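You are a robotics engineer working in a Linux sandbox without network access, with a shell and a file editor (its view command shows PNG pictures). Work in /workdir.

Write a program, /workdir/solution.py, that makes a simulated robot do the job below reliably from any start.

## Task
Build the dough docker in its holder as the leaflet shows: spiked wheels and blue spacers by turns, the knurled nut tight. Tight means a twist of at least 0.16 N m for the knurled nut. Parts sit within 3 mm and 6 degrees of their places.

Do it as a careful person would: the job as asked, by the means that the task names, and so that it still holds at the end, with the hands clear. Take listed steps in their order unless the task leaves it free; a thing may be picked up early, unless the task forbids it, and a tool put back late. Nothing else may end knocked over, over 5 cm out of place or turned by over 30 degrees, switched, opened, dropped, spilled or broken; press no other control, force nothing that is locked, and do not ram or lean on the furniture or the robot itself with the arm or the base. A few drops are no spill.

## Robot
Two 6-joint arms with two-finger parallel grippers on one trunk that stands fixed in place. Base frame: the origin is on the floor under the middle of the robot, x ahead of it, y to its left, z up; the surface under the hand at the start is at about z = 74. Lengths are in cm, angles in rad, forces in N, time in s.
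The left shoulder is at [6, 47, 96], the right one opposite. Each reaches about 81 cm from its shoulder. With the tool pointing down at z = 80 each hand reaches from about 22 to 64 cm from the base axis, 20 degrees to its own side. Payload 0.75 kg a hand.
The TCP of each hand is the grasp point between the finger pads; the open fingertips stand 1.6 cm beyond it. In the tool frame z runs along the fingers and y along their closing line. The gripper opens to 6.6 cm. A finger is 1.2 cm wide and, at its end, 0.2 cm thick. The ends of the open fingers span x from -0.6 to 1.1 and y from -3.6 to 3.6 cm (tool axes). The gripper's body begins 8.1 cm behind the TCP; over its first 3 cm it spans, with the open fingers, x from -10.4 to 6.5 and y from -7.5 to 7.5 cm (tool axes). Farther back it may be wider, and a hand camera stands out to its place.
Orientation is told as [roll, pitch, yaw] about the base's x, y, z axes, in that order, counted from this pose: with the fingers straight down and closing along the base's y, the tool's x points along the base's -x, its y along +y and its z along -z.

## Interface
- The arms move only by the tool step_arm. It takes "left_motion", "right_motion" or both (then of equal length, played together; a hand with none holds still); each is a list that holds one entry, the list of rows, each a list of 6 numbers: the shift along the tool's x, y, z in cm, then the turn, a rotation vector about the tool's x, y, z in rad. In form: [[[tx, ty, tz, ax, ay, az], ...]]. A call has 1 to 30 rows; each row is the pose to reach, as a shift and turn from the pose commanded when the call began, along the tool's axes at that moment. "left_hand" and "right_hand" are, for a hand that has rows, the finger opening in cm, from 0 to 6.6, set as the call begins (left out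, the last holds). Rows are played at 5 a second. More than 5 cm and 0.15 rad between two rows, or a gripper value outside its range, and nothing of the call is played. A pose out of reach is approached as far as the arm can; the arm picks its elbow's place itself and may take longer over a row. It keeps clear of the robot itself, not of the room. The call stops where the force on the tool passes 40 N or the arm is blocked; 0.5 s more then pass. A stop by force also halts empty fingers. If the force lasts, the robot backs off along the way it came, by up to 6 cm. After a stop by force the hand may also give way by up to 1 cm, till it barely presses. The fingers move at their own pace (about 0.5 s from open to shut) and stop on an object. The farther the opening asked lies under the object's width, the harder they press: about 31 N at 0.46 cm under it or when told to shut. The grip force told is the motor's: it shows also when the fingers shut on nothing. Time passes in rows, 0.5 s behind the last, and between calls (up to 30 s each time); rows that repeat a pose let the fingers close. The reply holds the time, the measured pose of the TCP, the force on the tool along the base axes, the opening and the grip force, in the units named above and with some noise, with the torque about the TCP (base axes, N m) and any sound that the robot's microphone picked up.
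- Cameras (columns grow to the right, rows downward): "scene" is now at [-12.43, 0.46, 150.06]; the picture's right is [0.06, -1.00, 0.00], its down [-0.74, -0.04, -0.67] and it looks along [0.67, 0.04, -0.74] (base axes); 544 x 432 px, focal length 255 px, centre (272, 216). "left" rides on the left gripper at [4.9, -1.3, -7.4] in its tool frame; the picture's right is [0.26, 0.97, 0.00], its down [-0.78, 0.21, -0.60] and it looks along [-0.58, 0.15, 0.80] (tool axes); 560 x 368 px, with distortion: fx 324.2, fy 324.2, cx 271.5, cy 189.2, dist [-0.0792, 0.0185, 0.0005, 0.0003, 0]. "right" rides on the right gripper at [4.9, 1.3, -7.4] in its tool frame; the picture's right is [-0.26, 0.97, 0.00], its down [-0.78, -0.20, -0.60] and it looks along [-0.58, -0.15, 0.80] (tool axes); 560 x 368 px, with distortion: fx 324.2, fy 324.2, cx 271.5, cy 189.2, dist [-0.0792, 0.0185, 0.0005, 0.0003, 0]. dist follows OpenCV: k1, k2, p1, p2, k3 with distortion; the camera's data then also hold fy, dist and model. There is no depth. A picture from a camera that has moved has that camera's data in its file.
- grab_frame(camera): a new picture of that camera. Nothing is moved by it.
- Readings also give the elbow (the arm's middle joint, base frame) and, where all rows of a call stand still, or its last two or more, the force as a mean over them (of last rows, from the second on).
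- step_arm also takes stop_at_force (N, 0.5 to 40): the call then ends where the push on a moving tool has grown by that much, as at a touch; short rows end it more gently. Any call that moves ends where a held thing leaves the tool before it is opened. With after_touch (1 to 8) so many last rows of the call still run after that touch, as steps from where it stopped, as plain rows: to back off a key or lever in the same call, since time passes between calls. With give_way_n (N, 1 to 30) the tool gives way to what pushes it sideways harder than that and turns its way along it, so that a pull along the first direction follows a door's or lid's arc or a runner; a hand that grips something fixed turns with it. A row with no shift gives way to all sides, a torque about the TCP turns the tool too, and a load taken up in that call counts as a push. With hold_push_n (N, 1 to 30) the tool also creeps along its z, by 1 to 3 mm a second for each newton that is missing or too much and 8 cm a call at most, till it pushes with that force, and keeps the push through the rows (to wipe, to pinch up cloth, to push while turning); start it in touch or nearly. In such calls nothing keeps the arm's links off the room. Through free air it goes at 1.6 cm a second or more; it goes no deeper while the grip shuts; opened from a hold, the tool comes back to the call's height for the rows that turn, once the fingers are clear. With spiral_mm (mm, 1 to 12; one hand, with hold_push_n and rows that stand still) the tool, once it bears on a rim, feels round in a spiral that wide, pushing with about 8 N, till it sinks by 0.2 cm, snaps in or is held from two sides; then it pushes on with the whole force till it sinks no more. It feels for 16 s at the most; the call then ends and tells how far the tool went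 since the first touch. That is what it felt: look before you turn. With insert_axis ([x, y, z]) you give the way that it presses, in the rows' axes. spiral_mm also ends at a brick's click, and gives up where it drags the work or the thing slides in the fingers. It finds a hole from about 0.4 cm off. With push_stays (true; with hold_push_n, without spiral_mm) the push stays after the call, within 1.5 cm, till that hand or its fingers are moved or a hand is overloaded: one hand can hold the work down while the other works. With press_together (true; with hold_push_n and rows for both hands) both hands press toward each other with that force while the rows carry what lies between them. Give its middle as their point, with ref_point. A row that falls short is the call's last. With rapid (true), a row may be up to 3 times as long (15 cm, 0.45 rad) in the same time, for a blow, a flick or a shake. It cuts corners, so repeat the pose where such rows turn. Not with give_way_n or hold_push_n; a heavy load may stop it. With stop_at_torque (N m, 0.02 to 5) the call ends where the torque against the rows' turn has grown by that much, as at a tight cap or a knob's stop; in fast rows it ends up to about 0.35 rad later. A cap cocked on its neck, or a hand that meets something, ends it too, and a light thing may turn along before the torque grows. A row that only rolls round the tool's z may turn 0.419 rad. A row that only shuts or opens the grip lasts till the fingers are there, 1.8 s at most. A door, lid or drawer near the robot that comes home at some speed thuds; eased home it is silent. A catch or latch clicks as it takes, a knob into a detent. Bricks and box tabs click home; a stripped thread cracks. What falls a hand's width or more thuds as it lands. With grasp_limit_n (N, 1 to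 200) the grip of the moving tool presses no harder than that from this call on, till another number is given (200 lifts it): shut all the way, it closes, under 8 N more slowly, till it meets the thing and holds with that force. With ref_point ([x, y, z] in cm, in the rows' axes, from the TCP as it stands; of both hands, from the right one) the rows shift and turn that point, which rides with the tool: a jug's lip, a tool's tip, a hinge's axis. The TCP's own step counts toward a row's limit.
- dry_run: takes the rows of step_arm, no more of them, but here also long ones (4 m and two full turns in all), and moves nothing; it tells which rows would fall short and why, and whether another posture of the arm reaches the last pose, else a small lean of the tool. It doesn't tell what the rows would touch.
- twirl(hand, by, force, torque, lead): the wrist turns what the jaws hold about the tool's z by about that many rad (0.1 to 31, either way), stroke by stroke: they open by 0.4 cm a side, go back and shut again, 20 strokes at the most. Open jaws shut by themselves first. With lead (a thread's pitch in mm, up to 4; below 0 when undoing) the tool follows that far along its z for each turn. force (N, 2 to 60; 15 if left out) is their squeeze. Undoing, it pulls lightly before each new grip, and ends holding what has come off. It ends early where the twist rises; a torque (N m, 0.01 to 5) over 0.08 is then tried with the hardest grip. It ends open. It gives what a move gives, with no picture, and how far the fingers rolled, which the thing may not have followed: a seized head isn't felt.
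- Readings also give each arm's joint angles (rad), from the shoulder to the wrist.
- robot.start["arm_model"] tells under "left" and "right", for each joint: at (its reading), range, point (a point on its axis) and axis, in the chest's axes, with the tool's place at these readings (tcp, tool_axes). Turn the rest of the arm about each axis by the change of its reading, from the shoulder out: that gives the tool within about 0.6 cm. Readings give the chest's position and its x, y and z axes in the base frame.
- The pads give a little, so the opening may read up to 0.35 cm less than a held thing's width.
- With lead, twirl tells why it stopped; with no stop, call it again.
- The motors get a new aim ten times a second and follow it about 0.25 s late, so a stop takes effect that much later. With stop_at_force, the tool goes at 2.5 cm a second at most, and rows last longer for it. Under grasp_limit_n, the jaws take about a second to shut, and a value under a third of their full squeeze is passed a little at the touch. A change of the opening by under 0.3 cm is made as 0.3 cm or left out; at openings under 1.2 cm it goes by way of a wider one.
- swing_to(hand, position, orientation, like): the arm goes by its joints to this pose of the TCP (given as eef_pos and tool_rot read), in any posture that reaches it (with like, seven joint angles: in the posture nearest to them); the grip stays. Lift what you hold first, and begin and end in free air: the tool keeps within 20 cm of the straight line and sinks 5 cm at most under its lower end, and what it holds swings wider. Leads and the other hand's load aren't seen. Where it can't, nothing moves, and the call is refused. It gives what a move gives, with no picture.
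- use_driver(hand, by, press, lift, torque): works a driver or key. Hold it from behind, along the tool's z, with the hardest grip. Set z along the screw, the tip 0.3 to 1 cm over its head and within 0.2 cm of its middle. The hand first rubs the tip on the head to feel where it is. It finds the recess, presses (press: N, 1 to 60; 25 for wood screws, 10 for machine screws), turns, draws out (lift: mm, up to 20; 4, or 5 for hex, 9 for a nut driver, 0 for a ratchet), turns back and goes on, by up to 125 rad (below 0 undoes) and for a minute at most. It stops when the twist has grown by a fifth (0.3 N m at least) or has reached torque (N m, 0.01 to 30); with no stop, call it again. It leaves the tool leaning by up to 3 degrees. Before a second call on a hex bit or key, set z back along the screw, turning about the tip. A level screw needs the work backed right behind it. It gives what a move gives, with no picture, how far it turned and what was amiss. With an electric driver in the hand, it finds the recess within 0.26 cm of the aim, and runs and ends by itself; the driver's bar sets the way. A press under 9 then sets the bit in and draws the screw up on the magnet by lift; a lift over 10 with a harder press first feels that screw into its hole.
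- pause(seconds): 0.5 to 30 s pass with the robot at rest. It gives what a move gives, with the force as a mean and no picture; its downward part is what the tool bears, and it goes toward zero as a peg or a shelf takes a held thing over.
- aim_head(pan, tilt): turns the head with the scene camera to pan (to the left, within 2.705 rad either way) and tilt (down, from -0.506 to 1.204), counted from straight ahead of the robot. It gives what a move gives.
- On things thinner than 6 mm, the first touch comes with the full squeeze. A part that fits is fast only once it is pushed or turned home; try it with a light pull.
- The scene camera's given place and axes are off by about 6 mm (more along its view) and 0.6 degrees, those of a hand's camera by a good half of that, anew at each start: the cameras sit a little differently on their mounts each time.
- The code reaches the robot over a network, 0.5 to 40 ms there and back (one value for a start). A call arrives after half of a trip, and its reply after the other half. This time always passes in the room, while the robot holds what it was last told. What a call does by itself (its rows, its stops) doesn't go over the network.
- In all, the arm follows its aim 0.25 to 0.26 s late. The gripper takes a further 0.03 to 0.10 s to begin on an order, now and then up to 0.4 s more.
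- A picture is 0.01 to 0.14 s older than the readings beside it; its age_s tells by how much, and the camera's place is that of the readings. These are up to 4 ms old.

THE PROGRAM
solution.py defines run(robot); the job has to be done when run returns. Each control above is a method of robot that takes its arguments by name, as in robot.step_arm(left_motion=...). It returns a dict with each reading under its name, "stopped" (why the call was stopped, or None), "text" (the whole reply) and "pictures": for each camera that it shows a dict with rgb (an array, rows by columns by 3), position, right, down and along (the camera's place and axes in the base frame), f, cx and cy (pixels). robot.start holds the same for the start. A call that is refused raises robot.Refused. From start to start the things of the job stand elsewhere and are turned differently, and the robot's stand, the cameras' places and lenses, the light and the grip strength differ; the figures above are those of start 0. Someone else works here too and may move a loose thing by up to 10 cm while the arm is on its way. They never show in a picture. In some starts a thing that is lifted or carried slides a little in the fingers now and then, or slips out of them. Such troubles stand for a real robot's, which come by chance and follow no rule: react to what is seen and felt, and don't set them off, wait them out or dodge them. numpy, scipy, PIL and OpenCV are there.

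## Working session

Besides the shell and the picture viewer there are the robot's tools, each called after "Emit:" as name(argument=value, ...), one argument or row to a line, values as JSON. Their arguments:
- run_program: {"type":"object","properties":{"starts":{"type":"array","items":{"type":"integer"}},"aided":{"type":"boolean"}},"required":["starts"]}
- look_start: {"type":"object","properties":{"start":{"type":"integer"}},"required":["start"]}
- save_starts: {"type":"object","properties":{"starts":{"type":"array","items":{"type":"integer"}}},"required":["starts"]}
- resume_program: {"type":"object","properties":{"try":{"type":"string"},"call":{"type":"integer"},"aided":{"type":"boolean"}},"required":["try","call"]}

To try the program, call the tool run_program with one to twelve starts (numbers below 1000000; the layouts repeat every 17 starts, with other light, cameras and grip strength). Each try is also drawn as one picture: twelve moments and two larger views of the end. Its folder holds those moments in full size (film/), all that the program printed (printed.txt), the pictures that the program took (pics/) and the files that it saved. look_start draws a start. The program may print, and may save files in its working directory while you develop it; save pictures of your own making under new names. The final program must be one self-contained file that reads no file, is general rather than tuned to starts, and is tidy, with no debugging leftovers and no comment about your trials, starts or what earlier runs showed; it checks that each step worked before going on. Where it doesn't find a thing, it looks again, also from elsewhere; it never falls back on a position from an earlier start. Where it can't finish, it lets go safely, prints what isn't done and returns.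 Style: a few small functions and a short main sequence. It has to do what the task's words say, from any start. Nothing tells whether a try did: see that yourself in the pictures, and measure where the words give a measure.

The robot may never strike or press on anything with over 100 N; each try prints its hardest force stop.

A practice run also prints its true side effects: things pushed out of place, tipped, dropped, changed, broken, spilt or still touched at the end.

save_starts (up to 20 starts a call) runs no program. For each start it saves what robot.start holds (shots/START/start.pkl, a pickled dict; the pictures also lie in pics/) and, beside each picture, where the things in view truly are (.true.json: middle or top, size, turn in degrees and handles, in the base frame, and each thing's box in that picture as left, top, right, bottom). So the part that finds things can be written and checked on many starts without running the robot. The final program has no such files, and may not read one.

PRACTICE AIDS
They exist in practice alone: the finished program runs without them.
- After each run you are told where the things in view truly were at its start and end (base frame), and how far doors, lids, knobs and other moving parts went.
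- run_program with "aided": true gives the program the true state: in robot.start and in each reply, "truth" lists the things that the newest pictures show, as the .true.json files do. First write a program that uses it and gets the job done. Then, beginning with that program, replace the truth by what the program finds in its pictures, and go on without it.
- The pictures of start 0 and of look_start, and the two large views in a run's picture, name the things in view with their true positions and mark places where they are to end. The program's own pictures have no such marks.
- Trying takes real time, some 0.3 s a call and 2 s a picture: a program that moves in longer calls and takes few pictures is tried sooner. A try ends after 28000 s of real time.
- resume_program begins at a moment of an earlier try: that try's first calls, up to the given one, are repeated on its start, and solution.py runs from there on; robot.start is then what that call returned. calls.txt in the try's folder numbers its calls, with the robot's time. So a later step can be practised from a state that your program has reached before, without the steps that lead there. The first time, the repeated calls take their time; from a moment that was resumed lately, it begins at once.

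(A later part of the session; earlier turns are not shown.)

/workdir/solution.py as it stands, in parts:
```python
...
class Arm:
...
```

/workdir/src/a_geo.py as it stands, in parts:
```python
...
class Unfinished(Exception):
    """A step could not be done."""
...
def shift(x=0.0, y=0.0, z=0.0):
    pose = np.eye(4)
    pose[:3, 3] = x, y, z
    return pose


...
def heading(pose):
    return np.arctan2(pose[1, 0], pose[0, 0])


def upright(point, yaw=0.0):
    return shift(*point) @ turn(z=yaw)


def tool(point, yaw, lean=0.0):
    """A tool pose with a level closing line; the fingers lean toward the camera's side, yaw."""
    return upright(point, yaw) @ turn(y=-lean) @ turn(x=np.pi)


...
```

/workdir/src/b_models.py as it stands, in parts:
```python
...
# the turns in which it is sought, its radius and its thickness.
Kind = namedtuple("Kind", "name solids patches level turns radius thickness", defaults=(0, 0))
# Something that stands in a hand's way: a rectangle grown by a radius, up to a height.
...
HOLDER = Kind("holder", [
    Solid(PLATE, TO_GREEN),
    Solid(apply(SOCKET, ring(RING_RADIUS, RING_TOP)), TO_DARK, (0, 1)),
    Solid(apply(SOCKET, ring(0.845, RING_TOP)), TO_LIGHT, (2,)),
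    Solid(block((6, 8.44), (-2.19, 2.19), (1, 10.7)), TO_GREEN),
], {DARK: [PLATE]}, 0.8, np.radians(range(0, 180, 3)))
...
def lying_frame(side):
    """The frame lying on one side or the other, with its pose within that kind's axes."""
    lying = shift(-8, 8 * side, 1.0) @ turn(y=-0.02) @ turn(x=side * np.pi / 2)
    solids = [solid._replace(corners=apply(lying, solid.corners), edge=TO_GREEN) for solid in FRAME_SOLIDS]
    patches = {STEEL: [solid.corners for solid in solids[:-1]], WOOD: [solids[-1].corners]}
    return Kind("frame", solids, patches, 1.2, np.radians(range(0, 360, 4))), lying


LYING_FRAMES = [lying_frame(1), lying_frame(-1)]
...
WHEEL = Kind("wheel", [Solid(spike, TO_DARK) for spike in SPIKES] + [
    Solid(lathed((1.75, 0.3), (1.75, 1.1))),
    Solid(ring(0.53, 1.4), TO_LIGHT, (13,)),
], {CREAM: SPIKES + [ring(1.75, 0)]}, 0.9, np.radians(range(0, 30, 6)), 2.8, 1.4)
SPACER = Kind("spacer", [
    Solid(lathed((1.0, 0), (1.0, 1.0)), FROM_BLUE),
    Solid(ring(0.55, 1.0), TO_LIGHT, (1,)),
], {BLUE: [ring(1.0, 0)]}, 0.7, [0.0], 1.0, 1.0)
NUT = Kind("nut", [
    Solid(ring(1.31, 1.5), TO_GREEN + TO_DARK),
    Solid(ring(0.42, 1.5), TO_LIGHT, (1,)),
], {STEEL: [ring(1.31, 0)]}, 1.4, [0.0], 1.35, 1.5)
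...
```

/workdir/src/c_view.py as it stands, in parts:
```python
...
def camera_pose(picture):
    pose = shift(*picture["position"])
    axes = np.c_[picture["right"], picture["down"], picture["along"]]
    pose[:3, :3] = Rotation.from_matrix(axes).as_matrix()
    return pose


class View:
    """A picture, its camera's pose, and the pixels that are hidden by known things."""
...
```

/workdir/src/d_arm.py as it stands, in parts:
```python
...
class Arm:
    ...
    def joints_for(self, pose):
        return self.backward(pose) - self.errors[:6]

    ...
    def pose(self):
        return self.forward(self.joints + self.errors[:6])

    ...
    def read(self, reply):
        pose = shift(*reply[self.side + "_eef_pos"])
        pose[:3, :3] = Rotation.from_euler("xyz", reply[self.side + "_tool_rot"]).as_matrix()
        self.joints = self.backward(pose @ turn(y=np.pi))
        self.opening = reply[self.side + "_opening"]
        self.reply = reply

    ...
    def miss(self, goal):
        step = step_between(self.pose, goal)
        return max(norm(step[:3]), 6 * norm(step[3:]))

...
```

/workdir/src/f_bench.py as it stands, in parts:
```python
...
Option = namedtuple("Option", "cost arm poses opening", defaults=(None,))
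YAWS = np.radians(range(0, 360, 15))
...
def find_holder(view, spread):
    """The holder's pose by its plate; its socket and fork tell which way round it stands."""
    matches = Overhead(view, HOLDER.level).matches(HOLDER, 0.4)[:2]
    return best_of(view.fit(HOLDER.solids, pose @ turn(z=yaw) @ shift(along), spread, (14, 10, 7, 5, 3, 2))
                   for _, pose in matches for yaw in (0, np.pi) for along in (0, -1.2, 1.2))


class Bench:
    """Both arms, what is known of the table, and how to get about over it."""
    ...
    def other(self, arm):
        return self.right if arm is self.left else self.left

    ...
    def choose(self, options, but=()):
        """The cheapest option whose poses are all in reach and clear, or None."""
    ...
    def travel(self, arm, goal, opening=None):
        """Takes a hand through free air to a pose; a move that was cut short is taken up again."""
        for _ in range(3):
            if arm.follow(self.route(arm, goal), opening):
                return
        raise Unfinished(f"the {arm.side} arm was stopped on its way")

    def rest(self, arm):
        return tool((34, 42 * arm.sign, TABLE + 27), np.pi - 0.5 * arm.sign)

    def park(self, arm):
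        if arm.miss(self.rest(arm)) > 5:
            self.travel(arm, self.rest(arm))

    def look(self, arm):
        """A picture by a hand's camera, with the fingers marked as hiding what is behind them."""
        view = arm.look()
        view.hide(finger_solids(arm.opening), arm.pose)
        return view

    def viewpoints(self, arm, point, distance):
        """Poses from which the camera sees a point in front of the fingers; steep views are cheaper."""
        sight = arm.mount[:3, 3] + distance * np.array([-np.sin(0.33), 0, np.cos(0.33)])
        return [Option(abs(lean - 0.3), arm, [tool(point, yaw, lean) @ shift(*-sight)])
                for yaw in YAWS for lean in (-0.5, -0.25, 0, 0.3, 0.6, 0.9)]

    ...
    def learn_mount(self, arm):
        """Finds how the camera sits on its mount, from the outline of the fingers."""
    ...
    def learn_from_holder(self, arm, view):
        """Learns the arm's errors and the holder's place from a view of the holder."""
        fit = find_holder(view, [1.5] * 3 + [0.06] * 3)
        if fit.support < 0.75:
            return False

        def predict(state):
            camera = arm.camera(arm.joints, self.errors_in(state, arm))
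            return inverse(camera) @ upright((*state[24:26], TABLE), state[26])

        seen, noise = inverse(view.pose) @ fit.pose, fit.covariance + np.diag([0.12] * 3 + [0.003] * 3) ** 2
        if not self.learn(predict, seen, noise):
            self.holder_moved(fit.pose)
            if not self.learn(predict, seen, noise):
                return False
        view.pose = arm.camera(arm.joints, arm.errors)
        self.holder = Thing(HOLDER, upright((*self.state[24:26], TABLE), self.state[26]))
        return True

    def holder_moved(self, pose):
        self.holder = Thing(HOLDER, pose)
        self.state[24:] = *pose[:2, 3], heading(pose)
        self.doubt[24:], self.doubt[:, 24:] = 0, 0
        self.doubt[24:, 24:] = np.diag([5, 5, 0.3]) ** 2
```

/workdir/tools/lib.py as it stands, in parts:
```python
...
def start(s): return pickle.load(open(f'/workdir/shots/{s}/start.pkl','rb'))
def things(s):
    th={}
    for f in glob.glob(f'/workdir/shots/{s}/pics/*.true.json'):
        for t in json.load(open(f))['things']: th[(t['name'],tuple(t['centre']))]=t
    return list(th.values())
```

```bash
cd /workdir; cat shots/2/pics/000_scene.true.json | head -c 5000; echo; ls runs/011_start2 runs/011_start2/* | head -60; cat tools/m.py; cat /tmp/t4.py; cat solution.py | head -80
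```

```text
{"time_s": 0.0, "things": [{"name": "docker holder", "centre": [38.0, 1.0, 79.4], "size": [25.0, 10.0, 10.9], "yaw": -90.0, "tilt": 0, "foot_top_z": [74.0, 84.9], "box": [256, 222, 317, 253]}, {"name": "docker frame", "centre": [38.9, -25.7, 75.3], "size": [20.1, 2.6, 16.0], "yaw": -72.0, "tilt": 88, "foot_top_z": [73.8, 76.8], "box": [323, 231, 378, 265]}, {"name": "spiked wheel", "centre": [22.1, 18.2, 74.7], "size": [5.6, 5.6, 1.4], "yaw": -170.0, "tilt": 0, "foot_top_z": [74.0, 75.4], "box": [232, 262, 246, 270]}, {"name": "spiked wheel", "centre": [22.9, 39.4, 74.7], "size": [5.6, 5.6, 1.4], "yaw": 151.0, "tilt": 0, "foot_top_z": [74.0, 75.4], "box": [180, 254, 194, 263]}, {"name": "spiked wheel", "centre": [35.4, 20.7, 74.7], "size": [5.6, 5.6, 1.4], "yaw": 63.0, "tilt": 0, "foot_top_z": [74.0, 75.4], "box": [234, 234, 247, 245]}, {"name": "spiked wheel", "centre": [53.1, 35.1, 74.7], "size": [5.6, 5.6, 1.4], "yaw": -101.0, "tilt": 0, "foot_top_z": [74.0, 75.4], "box": [215, 201, 226, 210]}, {"name": "spiked wheel", "centre": [48.3, 15.5, 74.7], "size": [5.6, 5.6, 1.4], "yaw": -60.0, "tilt": 0, "foot_top_z": [74.0, 75.4], "box": [252, 213, 264, 222]}, {"name": "leaflet", "centre": [66.0, 4.4, 87.3], "size": [42.0, 19.3, 26.5], "yaw": -98.0, "tilt": 0, "foot_top_z": [74.0, 100.5], "box": [241, 135, 329, 216]}]}
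runs/011_start2/calls.txt
runs/011_start2/film.png
runs/011_start2/log.pkl
runs/011_start2/printed.txt
runs/011_start2/solution.py

runs/011_start2:
calls.txt
film
film.png
log.pkl
pics
printed.txt
solution.py

runs/011_start2/film:
00_0s.png
01_6s.png
02_6s.png
03_11s.png
04_16s.png
05_16s.png
06_22s.png
07_22s.png
08_28s.png
09_34s.png
10_34s.png
11_38s.png

runs/011_start2/pics:
000_left.json
000_left.png
000_right.json
000_right.png
000_scene.json
000_scene.png
003_left.json
003_left.png
006_left.json
006_left.png
008_left.json
008_left.png
010_left.json
010_left.png
013_left.json
013_left.png
015_left.json
015_left.png
017_left.json
017_left.png
024_right.json
024_right.png
026_right.json
026_right.png
028_right.json
028_right.png
031_right.json
031_right.png
033_right.json
033_right.png
import sys,cv2,numpy as np
# usage: m.py out cols scale rot files...
out,cols,sc,rot=sys.argv[1],int(sys.argv[2]),float(sys.argv[3]),int(sys.argv[4])
ims=[]
for f in sys.argv[5:]:
    im=cv2.imread(f)
    if rot: im=im[::-1,::-1].copy()
    im=cv2.resize(im,None,fx=sc,fy=sc,interpolation=cv2.INTER_CUBIC if sc>=1 else cv2.INTER_AREA)
    cv2.putText(im,f.split('/')[-1][:-4],(5,16),0,.5,(0,0,255),1)
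    ims.append(im)
H=max(i.shape[0] for i in ims);W=max(i.shape[1] for i in ims)
ims=[cv2.copyMakeBorder(i,0,H-i.shape[0],0,W-i.shape[1],0) for i in ims]
while len(ims)%cols: ims.append(ims[0]*0)
cv2.imwrite(out,np.vstack([np.hstack(ims[i:i+cols]) for i in range(0,len(ims),cols)]))
exec(open('/workdir/tools/lib.py').read())
ims=[]
for s,H in ((2,(38,1,-90)),(13,(38.3,0.1,91))):
    log=[e for e in pickle.load(open(f'/workdir/runs/010_start{s}/log.pkl','rb')) if e['kind']=='pic']
    st=start(s); b=Bench(Fake(st)); b.holder_moved(upright((H[0]+1,H[1]-1,TABLE),np.radians(H[2])+.05))
    for arm in b.arms:
        arm.look=lambda: View(st['pictures'][arm.side],arm.camera(arm.joints,arm.errors)); b.learn_mount(arm)
    L=[e for e in log if e['side']=='left']; R=[e for e in log if e['side']=='right']
    for k,e in enumerate([x for p in zip(L[:14],R) for x in p]):
        arm=b.left if e['side']=='left' else b.right; arm.read(e['r']); arm.look=lambda: View(e['pic'],arm.camera(arm.joints,arm.errors))
        v=b.look(arm); t=time.time(); f=find_holder(v,[1.5]*3+[.06]*3); t=time.time()-t
        if f.support: im=show(v,HOLDER.solids,f.pose,1,crop=False); miss=step_between(b.holder.pose,f.pose)
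        ok=b.learn_from_holder(arm,v)
        print(s,arm.side[0],int(ok),round(f.support,2),np.round(miss*[1,1,1,57,57,57],1),np.round(b.state[24:]*[1,1,57.3],1))
        if f.support and (not ok or k<1): ims.append(im)
    print(b.state,np.sqrt(np.diag(b.doubt)),t,sep='\n')
cv2.imwrite('/workdir/v/a.png',tile(ims[:9],3))
import numpy as np, cv2, pickle, time
from scipy.spatial.transform import Rotation as Rot
np.set_printoptions(precision=3,suppress=True,linewidth=170)
R0=np.diag([-1.,1,-1])
def rpy(r): return Rot.from_euler('xyz',r).as_matrix()@R0
def rv(v): return Rot.from_rotvec(v).as_matrix()
def Rz(a): c,s=np.cos(a),np.sin(a); return np.array([[c,-s,0],[s,c,0],[0,0,1.]])
def Ry(a): c,s=np.cos(a),np.sin(a); return np.array([[c,0,s],[0,1.,0],[-s,0,c]])
def Rx(a): c,s=np.cos(a),np.sin(a); return np.array([[1.,0,0],[0,c,-s],[0,s,c]])
SH={'left':np.array([6,47,96.]),'right':np.array([6,-47,96.])}
UP=np.array([5.955,0,30.]); FORE=30.; HAND=19.98
LO=np.array([-3.054,-1.815,0.2,-3.054,-1.832,-3.054]); HI=np.array([3.054,1.2217,3.106,3.054,2.199,3.054])
def fk(side,q):
    A=Rz(q[0])@Ry(q[1]); B=A@Ry(q[2]); R=B@Rz(q[3])@Ry(q[4])@Rz(q[5])
    return SH[side]+A@UP+B[:,2]*FORE+R[:,2]*HAND,R
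def ik(side,p,R):
    w=p-R[:,2]*HAND-SH[side]; r=np.hypot(w[0],w[1]); d=np.linalg.norm(w); u=np.linalg.norm(UP); off=np.arctan2(UP[0],UP[2])
    c=(d*d-u*u-FORE**2)/(2*u*FORE)
    if abs(c)>1: return None
    e=np.arccos(c); q0=np.arctan2(w[1],w[0]); q1=np.arctan2(r,w[2])-np.arctan2(FORE*np.sin(e),u+FORE*np.cos(e))-off; q2=e+off
    M=(Rz(q0)@Ry(q1+q2)).T@R
    return np.array([q0,q1,q2,np.arctan2(M[1,2],M[0,2]),np.arccos(np.clip(M[2,2],-1,1)),np.arctan2(M[2,1],-M[2,0])])
def ok(side,p,R,m=0.05):
    q=ik(side,p,R); return q is not None and (q>LO+m).all() and (q<HI-m).all()
def joints(side,r):
    q=np.array(r[side+'_joint angles'])[[0,1,3,4,5,6]]
    return q*([-1,1,1,-1,1,-1] if side=='left' else 1)
LOG=[]
def save():
    pickle.dump(LOG,open('log.pkl','wb'))
class Arm:
    def __init__(s,robot,side):
        s.r=robot; s.side=side; s.last=robot.start
        s.p=np.array(robot.start[side+'_eef_pos'],float); s.R=rpy(robot.start[side+'_tool_rot'])
    def meas(s): return np.array(s.last[s.side+'_eef_pos']), rpy(s.last[s.side+'_tool_rot'])
    def play(s,poses,hand=None,tag=None,**kw):
        rows=[[float(x) for x in np.r_[s.R.T@(p-s.p),Rot.from_matrix(s.R.T@R).as_rotvec()]] for p,R in poses]
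        a={s.side+'_motion':[rows]}
        if hand is not None: a[s.side+'_hand']=hand
        s.last=s.r.step_arm(**a,**kw)
        s.p,s.R=poses[-1]
        LOG.append(dict(kind='move',side=s.side,p=s.p,R=s.R,tag=tag,r={k:v for k,v in s.last.items() if k not in('pictures','text')}))
        if 'out of reach' in s.last['text'] or s.last['stopped']:
            print('!!',s.last['stopped'],[l for l in s.last['text'].split('\n') if 'reach' in l]); s.p,s.R=s.meas()
        return s.last
    def go(s,p,R,hand=None,step=4.,hold=2,**kw):
        p=np.array(p,float); d=p-s.p; v=Rot.from_matrix(s.R.T@R).as_rotvec()
        n=max(1,int(np.ceil(max(np.linalg.norm(d)/step,np.linalg.norm(v)/0.14))))
        poses=[(s.p+d*(i+1)/n,s.R@rv(v*(i+1)/n)) for i in range(n)]
        poses+=[poses[-1]]*min(hold,30-n)
        return s.play(poses,hand,**kw)
    def goj(s,p,R,hand=None,hold=2,**kw):
        a=ik(s.side,s.p,s.R); b=ik(s.side,np.array(p,float),R)
        n=1
        while True:
            poses=[fk(s.side,a+(b-a)*i/n) for i in range(n+1)]
            if all(np.linalg.norm(x[0]-y[0])<4.5 and Rot.from_matrix(x[1].T@y[1]).magnitude()<0.14 for x,y in zip(poses,poses[1:])): break
            n+=1
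        poses=poses[1:]+[poses[-1]]*hold
        for i in range(0,len(poses),30): r=s.play(poses[i:i+30],hand,**kw)
        return r
    def pic(s,tag=None):
        r=s.r.grab_frame(camera=s.side)
        LOG.append(dict(kind='pic',side=s.side,tag=tag,pic=r['pictures'][s.side],truth=r.get('truth'),p=s.p,R=s.R,r={k:v for k,v in s.last.items() if k not in('pictures','text')}))
        return r['pictures'][s.side]
def lean(az,tilt,spin):
    "tool pointing down, tipped by tilt toward azimuth az, spun about its z"
    return Rz(az)@Ry(-tilt)@R0@Rz(spin)
def run(robot):
    L=Arm(robot,'left'); Rr=Arm(robot,'right')
    for A,y in ((L,1),(Rr,-1)):
        A.goj([40,48*y,86],rpy([0,0.25,-0.8*y]))
        for o in (6.6,5.5,4,2.7,2,1,0):
            A.go(A.p,A.R,hand=o,hold=4); A.pic(('open',o))
        A.go(A.p,A.R,hand=6.6,hold=4)
        A.goj([36,30*y,100],rpy([0,0,0]))
    if robot.start['left_eef_pos'][1]<20:
        for yaw in (0,1.57):
            L.goj([36,12,96],rpy([0,0,yaw]))
            Rr.goj([36,-14,103],lean(1.57,1.0,0.0)); Rr.pic('side')
```

```bash
cd /workdir; python3 tools/m.py v/a.png 1 2.2 0 shots/2/pics/000_scene.png
```

```text
(no output)
```

View /workdir/v/a.png

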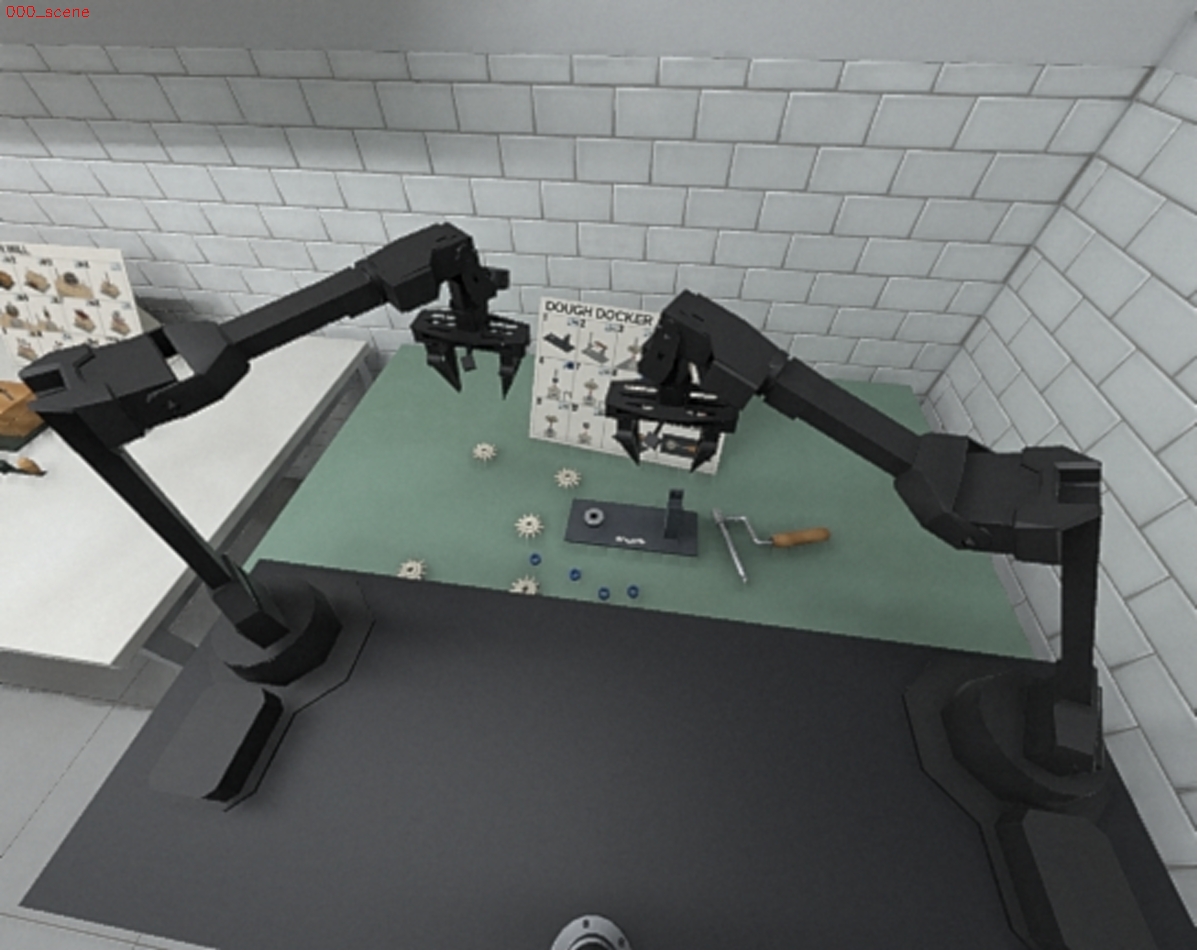

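```bash
cd /workdir; cat runs/011_start2/calls.txt | head -8; python3 - <<'E'
exec(open('/workdir/tools/lib.py').read())
for s in range(17):
    T=things(s); g=lambda n:[t for t in T if t['name']==n]
    print(s,[(t['centre'][:2],t['yaw']) for n in('docker holder','leaflet','docker frame') for t in g(n)[:1]], set(t['name'] for t in T)-{'docker holder','leaflet','docker frame','spiked wheel'})
E
sed -n 1,60p tools/vis0.py | grep -n "def "; cat /tmp/meas.py; cat /tmp/m_frame.py
```

```text
1 2.5 s step_arm
2 4.0 s step_arm
3 4.0 s grab_frame
4 5.8 s step_arm
5 5.8 s grab_frame
6 7.5 s step_arm
7 7.5 s grab_frame
8 9.2 s step_arm
0 [([58.9, 4.6], -112.0), ([56.0, -24.2], -124.0)] {'wheel spacer', 'knurled nut'}
1 [([38.9, -4.6], 100.0), ([68.6, 8.0], -97.0), ([34.9, -36.1], -81.0)] {'wheel spacer', 'knurled nut'}
2 [([38.0, 1.0], -90.0), ([66.0, 4.4], -98.0), ([38.9, -25.7], -72.0)] set()
3 [([53.6, -9.9], -76.0), ([40.4, -38.8], -102.0)] {'wheel spacer', 'knurled nut'}
4 [([56.6, 2.1], -104.0), ([55.0, -29.3], -118.0)] {'wheel spacer', 'knurled nut'}
5 [([46.2, -6.5], -94.0), ([66.4, -7.1], -99.0), ([34.9, -34.2], -77.0)] {'wheel spacer', 'knurled nut'}
6 [([59.5, -5.9], -100.0), ([60.1, -34.6], -102.0)] {'wheel spacer', 'knurled nut'}
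7 [([44.3, -0.9], -94.0), ([35.9, -29.6], -98.0)] {'wheel spacer', 'knurled nut'}
8 [([42.4, -10.3], -93.0), ([65.9, -1.1], -108.0), ([41.4, -38.5], -71.0)] set()
9 [([51.4, 3.2], -2.0), ([55.9, -19.3], -89.0)] {'wheel spacer', 'knurled nut'}
10 [([47.6, -9.7], 71.0), ([40.6, -38.4], -90.0)] {'wheel spacer', 'knurled nut'}
11 [([51.3, -1.0], 112.0), ([76.8, 5.5], -94.0), ([38.2, -28.3], -105.0)] {'wheel spacer', 'knurled nut'}
12 [([51.4, -6.5], -90.0), ([48.6, -35.1], -85.0)] {'wheel spacer', 'knurled nut'}
13 [([38.3, 0.1], 91.0), ([61.8, 11.0], -88.0), ([39.3, -29.7], -96.0)] {'wheel spacer'}
14 [([43.4, -9.5], 105.0), ([70.0, -5.1], -93.0), ([30.7, -39.1], -125.0)] {'knurled nut'}
15 [([46.9, -8.3], -150.0), ([76.2, -12.0], -97.0), ([41.8, -32.7], -74.0)] set()
16 [([50.1, -10.2], -77.0), ([55.2, -38.3], -107.0)] {'wheel spacer', 'knurled nut'}
3:def campose(pic):
5:def proj(pic,Pc):
11:def ray(pic,uv):
15:def circle(c,r,n=48):
17:def seg(a,b,n=20): return np.linspace(a,b,n)
18:def draw(im,uv,sc,col=(0,0,255)):
20:def big(pic,sc): return cv2.resize(pic['rgb'][:,:,::-1],None,fx=sc,fy=sc,interpolation=cv2.INTER_CUBIC)
21:def tile(ims,cols):
27:def feats(pic):
30:def samp(img,uv):
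32:def hull_samples(P,step_fn,px=6):
42:def search(img,uv,n,L,score,sig=None):
52:def nominal(side):
56:def box(x0,x1,y0,y1,z0,z1): return np.array([[x,y,z] for x in(x0,x1) for y in(y0,y1) for z in(z0,z1)],float)
57:def outline(pic,P,px=5):
import sys,json; sys.path.insert(0,'/workdir/tools')
exec(open('/workdir/src/a_geo.py').read()+open('/workdir/src/b_models.py').read()+open('/workdir/src/c_view.py').read())
from scipy.optimize import least_squares
from vis0 import tile,draw
np.set_printoptions(precision=3,suppress=True,linewidth=170)
def load(f):
    pic=json.load(open(f+'.json')); pic['rgb']=cv2.imread(f+'.png')[:,:,::-1].copy(); v=View(pic,camera_pose(pic)); return v
def show(v,solids,pose,sc=3,span=2,pad=15):
    im=cv2.resize(v.picture['rgb'][:,:,::-1],None,fx=sc,fy=sc,interpolation=cv2.INTER_CUBIC)
    P,px,n,g=v.edges(solids,pose,span); u=v.project(P)
    for a,b,k in zip(u,px,g):
        cv2.circle(im,tuple(np.round(((a+.5)*sc-.5)*16).astype(int)),12,(0,0,255) if k else (255,0,255),-1,cv2.LINE_AA,4)
    lo=np.maximum(u.min(0)-pad,0).astype(int)*sc; hi=(u.max(0)+pad).astype(int)*sc
    return im[lo[1]:hi[1],lo[0]:hi[0]]
def bundle(views,model,m,msig,poses,spread,spans=(10,6,4,3,2,2),extra=None):
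    m0=np.array(m,float); m=m0.copy(); N=len(m); X=np.zeros((len(views),6))
    for span in spans:
        obs=[]
        S=model(m); dS=[model(m+1e-3*e) for e in np.eye(N)]
        C=np.vstack([s.corners for s in S]); dC=np.array([np.vstack([s.corners for s in d])-C for d in dS])/1e-3
        for v,p,x in zip(views,poses,X):
            T=p@moved(x); rows=[]
            for k,s in enumerate(S):
                if s.edge is None: continue
                only=[t if j==k else t._replace(edge=None) for j,t in enumerate(S)]
                f=v.edges(only,T,span)
                if not f: continue
                P,px,n,g=f; P=apply(inverse(T),P[g])
                if not len(P): continue
                # point on segment between two corners
                c=s.corners; off=sum(len(t.corners) for t in S[:k]); loc=apply(inverse(v.pose)@T,c); h=cv2.convexHull((loc[:,:2]/loc[:,2:]*324).astype(np.float32),returnPoints=False)[:,0]; h2=np.roll(h,-1)
                d=c[h2]-c[h]; t=np.clip(((P[:,None]-c[h])*d).sum(2)/((d*d).sum(1)+1e-12),0,1); e=norm(c[h]+t[...,None]*d-P[:,None],axis=2).argmin(1); t=t[np.arange(len(P)),e][:,None]
                rows.append((P,dC[:,off+h[e]]*(1-t)+dC[:,off+h2[e]]*t,px[g],n[g]))
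            obs.append((np.vstack([r[0] for r in rows]),np.concatenate([r[1] for r in rows],1),np.vstack([r[2] for r in rows]),np.vstack([r[3] for r in rows])))
        mm=m.copy()
        def res(z):
            r=[]
            for v,p,x,(P,dP,px,n) in zip(views,poses,z[N:].reshape(-1,6),obs):
                r.append(((v.project(apply(p@moved(x),P+np.tensordot(z[:N]-mm,dP,1)))-px)*n).sum(1))
            return np.concatenate(r)
        z=np.r_[m,X.ravel()]; pr=1/np.r_[msig,np.tile(spread,len(views))]**2; z0=np.r_[m0,X.ravel()*0]
        for it in range(4):
            r=res(z); J=np.array([res(z+1e-5*e)-r for e in np.eye(len(z))])/1e-5; W=J/(1+(r/(span/3))**2)**2
            Cv=inverse(W@J.T+np.diag(pr)); z=z-Cv@(W@r+pr*(z-z0))
        m=z[:N]; X=z[N:].reshape(-1,6); print(span,round(float(np.median(abs(res(z)))),2),m)
    print('sd',np.sqrt(np.diag(Cv))[:N]*.5)
    return m,[p@moved(x) for p,x in zip(poses,X)]
def darkmask(v):
    d=cv2.morphologyEx(((v.rgb.mean(2)<80)&(v.colour[...,1]<0.04)).astype(np.uint8),cv2.MORPH_OPEN,np.ones((9,9))); v.hidden|=cv2.dilate(d,np.ones((9,9)))
def pnp(v,obj,img):
    K=np.array([[324.2,0,271.5],[0,324.2,189.2],[0,0,1]]); ok,r,t=cv2.solvePnP(np.array(obj,float),np.array(img,float),K,np.array(v.picture['dist'],float),flags=cv2.SOLVEPNP_IPPE)
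    return v.pose@moved(np.r_[t.ravel(),r.ravel()])
exec(open('/tmp/meas.py').read())
def model(m):
    rs0,rs,zs0,zc0,zc1,rc,ra,zt,rt,rw,z1,xw,z2,h0,h1,h2,rh0,rh1,L,rh,hend=m
    hx=shift(z=z2)@ALONG_X
    return [Solid(lathed((rs0,0),(rs,zs0),(rs,zc0)),TO_GREEN),Solid(lathed((ra,zc1),(ra,zt)),TO_GREEN),Solid(lathed((rt,zt),(rt,L)),TO_GREEN),
      Solid(apply(shift(z=z1)@ALONG_X,lathed((rw,rc),(rw,xw-.9))),TO_GREEN),Solid(apply(shift(x=xw),lathed((rw,z1+.9),(rw,z2-.9))),TO_GREEN),
      Solid(apply(hx,lathed((rw,xw+.9),(rw,h0))),TO_GREEN),
      Solid(np.vstack([apply(shift(z=z1)@ALONG_X,ring(rw,xw-.9)),apply(shift(x=xw),ring(rw,z1+.9)),[[xw+.2,0,z1-.2]]])),
      Solid(np.vstack([apply(hx,ring(rw,xw+.9)),apply(shift(x=xw),ring(rw,z2-.9)),[[xw-.2,0,z2+.2]]])),
      Solid(lathed((rc,zc0),(rc,zc1)),TO_GREEN),
      Solid(apply(hx,lathed((rh0,h0),(rh,h1),(rh,h2),(rh1,hend))),TO_GREEN)]
m=[.6,.75,.3,1.5,3.3,1.0,.5,14.7,.4,.37,2.4,4.2,8.5,8,9.3,18.3,.9,1.0,16,1.3,19.1]
sig=np.full(len(m),.4); sig[18]=.01
obj=[[0,0,0],[0,0,16],[8,0,8.5],[19.1,0,8.5],[4.2,0,2.4]]
R=lambda p:[(559-x,367-y) for x,y in p]
V=[];P=[]
def add(f,o,px):
    v=load('/workdir/runs/'+f); darkmask(v); V.append(v); o=np.array(o,float)
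    T=pnp(v,o[:,[0,2,1]],R(px))@turn(x=-np.pi/2); P.append(T)
add('003_start1/pics/019_right',obj,[(266,171),(331,328),(371,226),(462,184),(322,178)])
add('004_start1/pics/032_right',[obj[0],obj[1],obj[2],obj[4],[4.2,0,8.5]],[(150,140),(220,323),(278,204),(216,147),(250,218)])
add('004_start1/pics/035_right',[obj[0],obj[2],obj[3],obj[4],[4.2,0,8.5]],[(192,141),(380,228),(532,160),(286,150),(335,250)])
m,P=bundle(V,model,m,sig,P,[1,1,1,.1,.1,.1])
print(dict(zip('rs0,rs,zs0,zc0,zc1,rc,ra,zt,rt,rw,z1,xw,z2,h0,h1,h2,rh0,rh1,L,rh,hend'.split(','),np.round(m,2).tolist())))
for p in P: print(p[:3].ravel())
cv2.imwrite('/workdir/v/a.png',tile([tile([show(v,model(m),p,4) for v,p in zip(V[:2],P)],2),show(V[2],model(m),P[2],4)],1))
```

```bash
cd /workdir; mkdir -p dev; cat > dev/harness.py <<'E'

# ================================================================ development harness
import pickle, io, base64, time, traceback, zlib, sys
np.set_printoptions(precision=2,suppress=True,linewidth=170)
LOG=[]; DEV=dict(n=0,truth=[],clock=0,bench=None)
class Proxy:
    def __init__(s,robot): s.robot=robot; s.start=robot.start; s.Refused=robot.Refused; DEV['truth']=robot.start.get('truth',[])
    def __getattr__(s,name):
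        f=getattr(s.robot,name)
        def call(**k):
            r=f(**k); DEV['n']+=1; DEV['clock']=r.get('clock',DEV['clock']); DEV['truth']=r.get('truth',DEV['truth'])
            for p in r.get('pictures',{}).values(): p['n']=DEV['n']; p['cam']=k.get('camera')
            LOG.append(('call',DEV['n'],name,k,{a:b for a,b in r.items() if a!='pictures'}))
            if r.get('stopped') or 'out of reach' in r['text'] or 'sound' in r['text'].lower(): say('  !!',name,r.get('stopped'),[l[:160] for l in r['text'].split('\n') if 'reach' in l or 'sound' in l.lower()])
            return r
        return call
def say(*a): print(f"[{DEV['n']} {DEV['clock']:.0f}s]",*a)
def true(name,near=None):
    T=[t for t in DEV['truth'] if name in t['name']]
    if near is not None: T.sort(key=lambda t:norm(np.array(t['centre'][:2])-np.array(near)[:2]))
    return T
def brief(t): return t['name'].split()[-1],t['centre'],t['yaw'],t['tilt']
_fit=View.fit
def fit_logged(s,solids,guess,spread,*a,**k):
    f=_fit(s,solids,guess,spread,*a,**k)
    LOG.append(('fit',s.picture.get('n'),s.picture.get('cam'),s.pose.copy(),zlib.compress(s.hidden.tobytes()),[tuple(x) for x in solids],guess,f.pose,f.support,sys._getframe(1).f_code.co_name))
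    return f
View.fit=fit_logged
_look=Arm.look
def look_logged(s):
    v=_look(s); LOG.append(('look',v.picture['n'],s.side,s.joints.copy(),s.opening,v.pose.copy(),s.pose,{k:x for k,x in v.picture.items() if k!='rgb'},DEV['truth'])); return v
Arm.look=look_logged
def _shared(): return dict(HOLDER=HOLDER,WHEEL=WHEEL,SPACER=SPACER,NUT=NUT,F0=LYING_FRAMES[0],F1=LYING_FRAMES[1],**({'FRAME':FRAME} if 'FRAME' in globals() else {}))
class _P(pickle.Pickler):
    def persistent_id(s,o):
        if isinstance(o,Proxy): return 'robot'
        if o is Thing or o is Arm or o is Bench or o is Obstacle: return o.__name__
        for k,v in _shared().items():
            if o is v: return k
    def reducer_override(s,o):
        if isinstance(o,(Arm,Bench)): return type(o).__new__,(type(o),),o.__dict__
        if isinstance(o,(Thing,Obstacle)): return type(o),tuple(o)
        return NotImplemented
def freeze(o):
    if isinstance(o,Proxy): return ('@','robot')
    for k,v in _shared().items():
        if o is v: return ('@',k)
    if isinstance(o,tuple) and hasattr(o,'_fields'): return ('@nt',type(o).__name__,[freeze(x) for x in o])
    if isinstance(o,Arm): return ('@',o.side)
    if isinstance(o,list): return [freeze(x) for x in o]
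    return o
def thaw(o,env):
    if isinstance(o,tuple) and len(o) and isinstance(o[0],str) and o[0]=='@': return env[o[1]]
    if isinstance(o,tuple) and len(o) and isinstance(o[0],str) and o[0]=='@nt': return globals()[o[1]](*[thaw(x,env) for x in o[2]])
    if isinstance(o,list): return [thaw(x,env) for x in o]
    return o
def mark(b,label,**extra):
    fz=lambda d:{k:freeze(v) for k,v in d.items() if k!='reply'}
    open(f"cp_{DEV['n']}.bin",'wb').write(zlib.compress(pickle.dumps((DEV['n'],fz(b.__dict__),fz(b.left.__dict__),fz(b.right.__dict__),fz(extra)))))
    say('== mark',label)
def restore(robot,blob):
    n,B,L,R,extra=pickle.loads(zlib.decompress(blob)); DEV['n']=n
    b=Bench.__new__(Bench); env=dict(_shared(),robot=robot,left=Arm.__new__(Arm),right=Arm.__new__(Arm))
    for o,d in ((b,B),(env['left'],L),(env['right'],R)): o.__dict__.update({k:thaw(v,env) for k,v in d.items()})
    b.left.errors=b.state[:12]; b.right.errors=b.state[12:24]
    if robot is not None and 'left_eef_pos' in robot.start:
        for a in b.arms: a.read(robot.start)
    DEV.update({k:thaw(v,env) for k,v in extra.items()})
    return b
def run(robot):
    robot=Proxy(robot); t=time.time()
    try:
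        b=restore(robot,base64.b64decode(CHECKPOINT)) if CHECKPOINT else Bench(robot)
        DEV['bench']=b; experiment(b)
    except Exception: traceback.print_exc(file=sys.stdout)
    say('end; real',round(time.time()-t),'cpu',round(time.process_time()))
    pickle.dump(LOG,open('log.pkl','wb'))
E
python3 - <<'E'
import re
s=open('/workdir/dev/harness.py').read()
a=s.index('class _P('); b=s.index('def freeze')
open('/workdir/dev/harness.py','w').write(s[:a]+s[b:])
E
cat > tools/build.py <<'E'
import sys,glob,base64
src=''.join(open(f).read() for f in sorted(glob.glob('/workdir/src/[a-y]_*.py')))
if len(sys.argv)>1:
    cp=base64.b64encode(open(sys.argv[2],'rb').read()).decode() if len(sys.argv)>2 else ''
    src+=open('/workdir/dev/harness.py').read()+f'\nCHECKPOINT={cp!r}\n'+open(f'/workdir/dev/{sys.argv[1]}.py').read()
compile(src,'solution.py','exec'); open('/workdir/solution.py','w').write(src); print('built',len(src.split('\n')),'lines')
E
cat > src/g_survey.py <<'E'


# ---------------------------------------------------------------- getting to know the bench

def learn_mounts(bench):
    """Looks at each hand's fingers against the table, from its rest or from further in."""
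    for arm in bench.arms:
        for inward in (0, 8, 16):
            bench.travel(arm, shift(y=-inward * arm.sign) @ bench.rest(arm), OPEN)
            if bench.learn_mount(arm):
                break
        bench.park(arm)


def look_with_head(bench):
    """Finds the holder, and the leaflet as a wide light patch beyond it."""
    picture = bench.robot.grab_frame(camera="scene")["pictures"]["scene"]
    view = View(picture, camera_pose(picture))
    fit = find_holder(view, [2, 2, 0.3, 0.01, 0.01, 0.1])
    if fit.support < 0.5:
        return False
    bench.holder_moved(upright((*fit.pose[:2, 3], TABLE), heading(fit.pose)))
    return True


def calibrate(bench, arm):
    """Learns an arm's errors from views of the holder in unlike postures."""
    used, learned = [], 0
    bench.park(bench.other(arm))
    while learned < 3:
        options = [option._replace(cost=option.cost + sum(3 * np.exp(-norm(arm.joints_for(option.poses[0]) - joints))
                                                          for joints in used))
                   for option in bench.viewpoints(arm, bench.holder.pose[:3, 3], 33)]
        option = bench.choose(options)
        if option is None or len(used) == 7:
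            raise Unfinished(f"the {arm.side} camera does not find the holder")
        bench.travel(arm, option.poses[0], OPEN)
        used.append(arm.joints)
        learned += bench.learn_from_holder(arm, bench.look(arm))
E
python3 - <<'E'
s=open('/workdir/src/f_bench.py').read()
s=s.replace('''        fit = find_holder(view, [1.5] * 3 + [0.06] * 3)
        if fit.support < 0.75:
            return False
''','''        fit = find_holder(view, [1.5] * 3 + [0.06] * 3)
        fit = fit.support > 0.7 and view.fit(HOLDER.solids, fit.pose, [3] * 3 + [0.1] * 3, (4, 3, 2))
        if not fit or fit.support < 0.87:
            return False
''')
open('/workdir/src/f_bench.py','w').write(s)
s=open('/workdir/src/b_models.py').read()
s=s.replace('''    return Kind("frame", solids, patches, 1.2, np.radians(range(0, 360, 4))), lying
''','''    return Kind("frame", solids, patches, 1.2, np.radians(range(0, 360, 4)), 0, 2.6, lying)
''').replace('''"name solids patches level turns radius thickness", defaults=(0, 0))''','''"name solids patches level turns radius thickness lying", defaults=(0, 0, None))''')
open('/workdir/src/b_models.py','w').write(s)
E
cat > dev/e1.py <<'E'
def experiment(b):
    ALL={ (t['name'],tuple(t['centre'])):t for t in DEV['truth']}
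    _l=Bench.learn_from_holder
    def l(s,arm,view):
        ok=_l(s,arm,view); ALL.update({(t['name'],tuple(t['centre'])):t for t in DEV['truth']})
        say(arm.side,ok,round(LOG[-1][8],2) if LOG[-1][0]=='fit' else None,s.state[24:]*[1,1,57.3],arm.joints); return ok
    Bench.learn_from_holder=l
    learn_mounts(b); say('mounts',b.left.errors[6:],b.right.errors[6:])
    say(look_with_head(b),b.state[24:]*[1,1,57.3],[brief(t) for t in true('holder')])
    ALL.update({(t['name'],tuple(t['centre'])):t for t in DEV['truth']})
    for arm in b.arms: calibrate(b,arm); say(arm.errors*np.r_[[57.3]*6,[1]*3,[57.3]*3])
    mark(b,'calibrated')
    for name,d,arms in (('frame',24,[b.right]),('spacer',15,[b.right,b.left]),('nut',15,[b.right]),('wheel',16,[b.left])):
        T=[t for t in ALL.values() if name in t['name']]
        if not T: continue
        arm=arms[0]; t=min(T,key=lambda t:abs(norm(np.array(t['centre'])-arm.shoulder)-45)); b.park(b.other(arm)); used=[]
        for k in range(4):
            P=np.array(t['centre'])
            opts=[Option(abs(lean-(0.3,-0.35,0.6,-0.5)[k])*3+sum(3*np.exp(-norm(arm.joints_for(o)-j)) for j in used),arm,[o]) for yaw in YAWS for lean in(-.5,-.35,0,.3,.6)
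                  for o in [tool(P,yaw,lean)@shift(*-(arm.mount[:3,3]+d*np.array([-np.sin(.3),0,np.cos(.3)])))] if o[2,3]>78.5]
            o=b.choose(opts)
            if o is None: continue
            b.travel(arm,o.poses[0],OPEN); used.append(arm.joints); b.look(arm); say(name,t['centre'],round(arm.miss(o.poses[0]),2))
E
python3 tools/build.py e1
```

```text
built 823 lines
```

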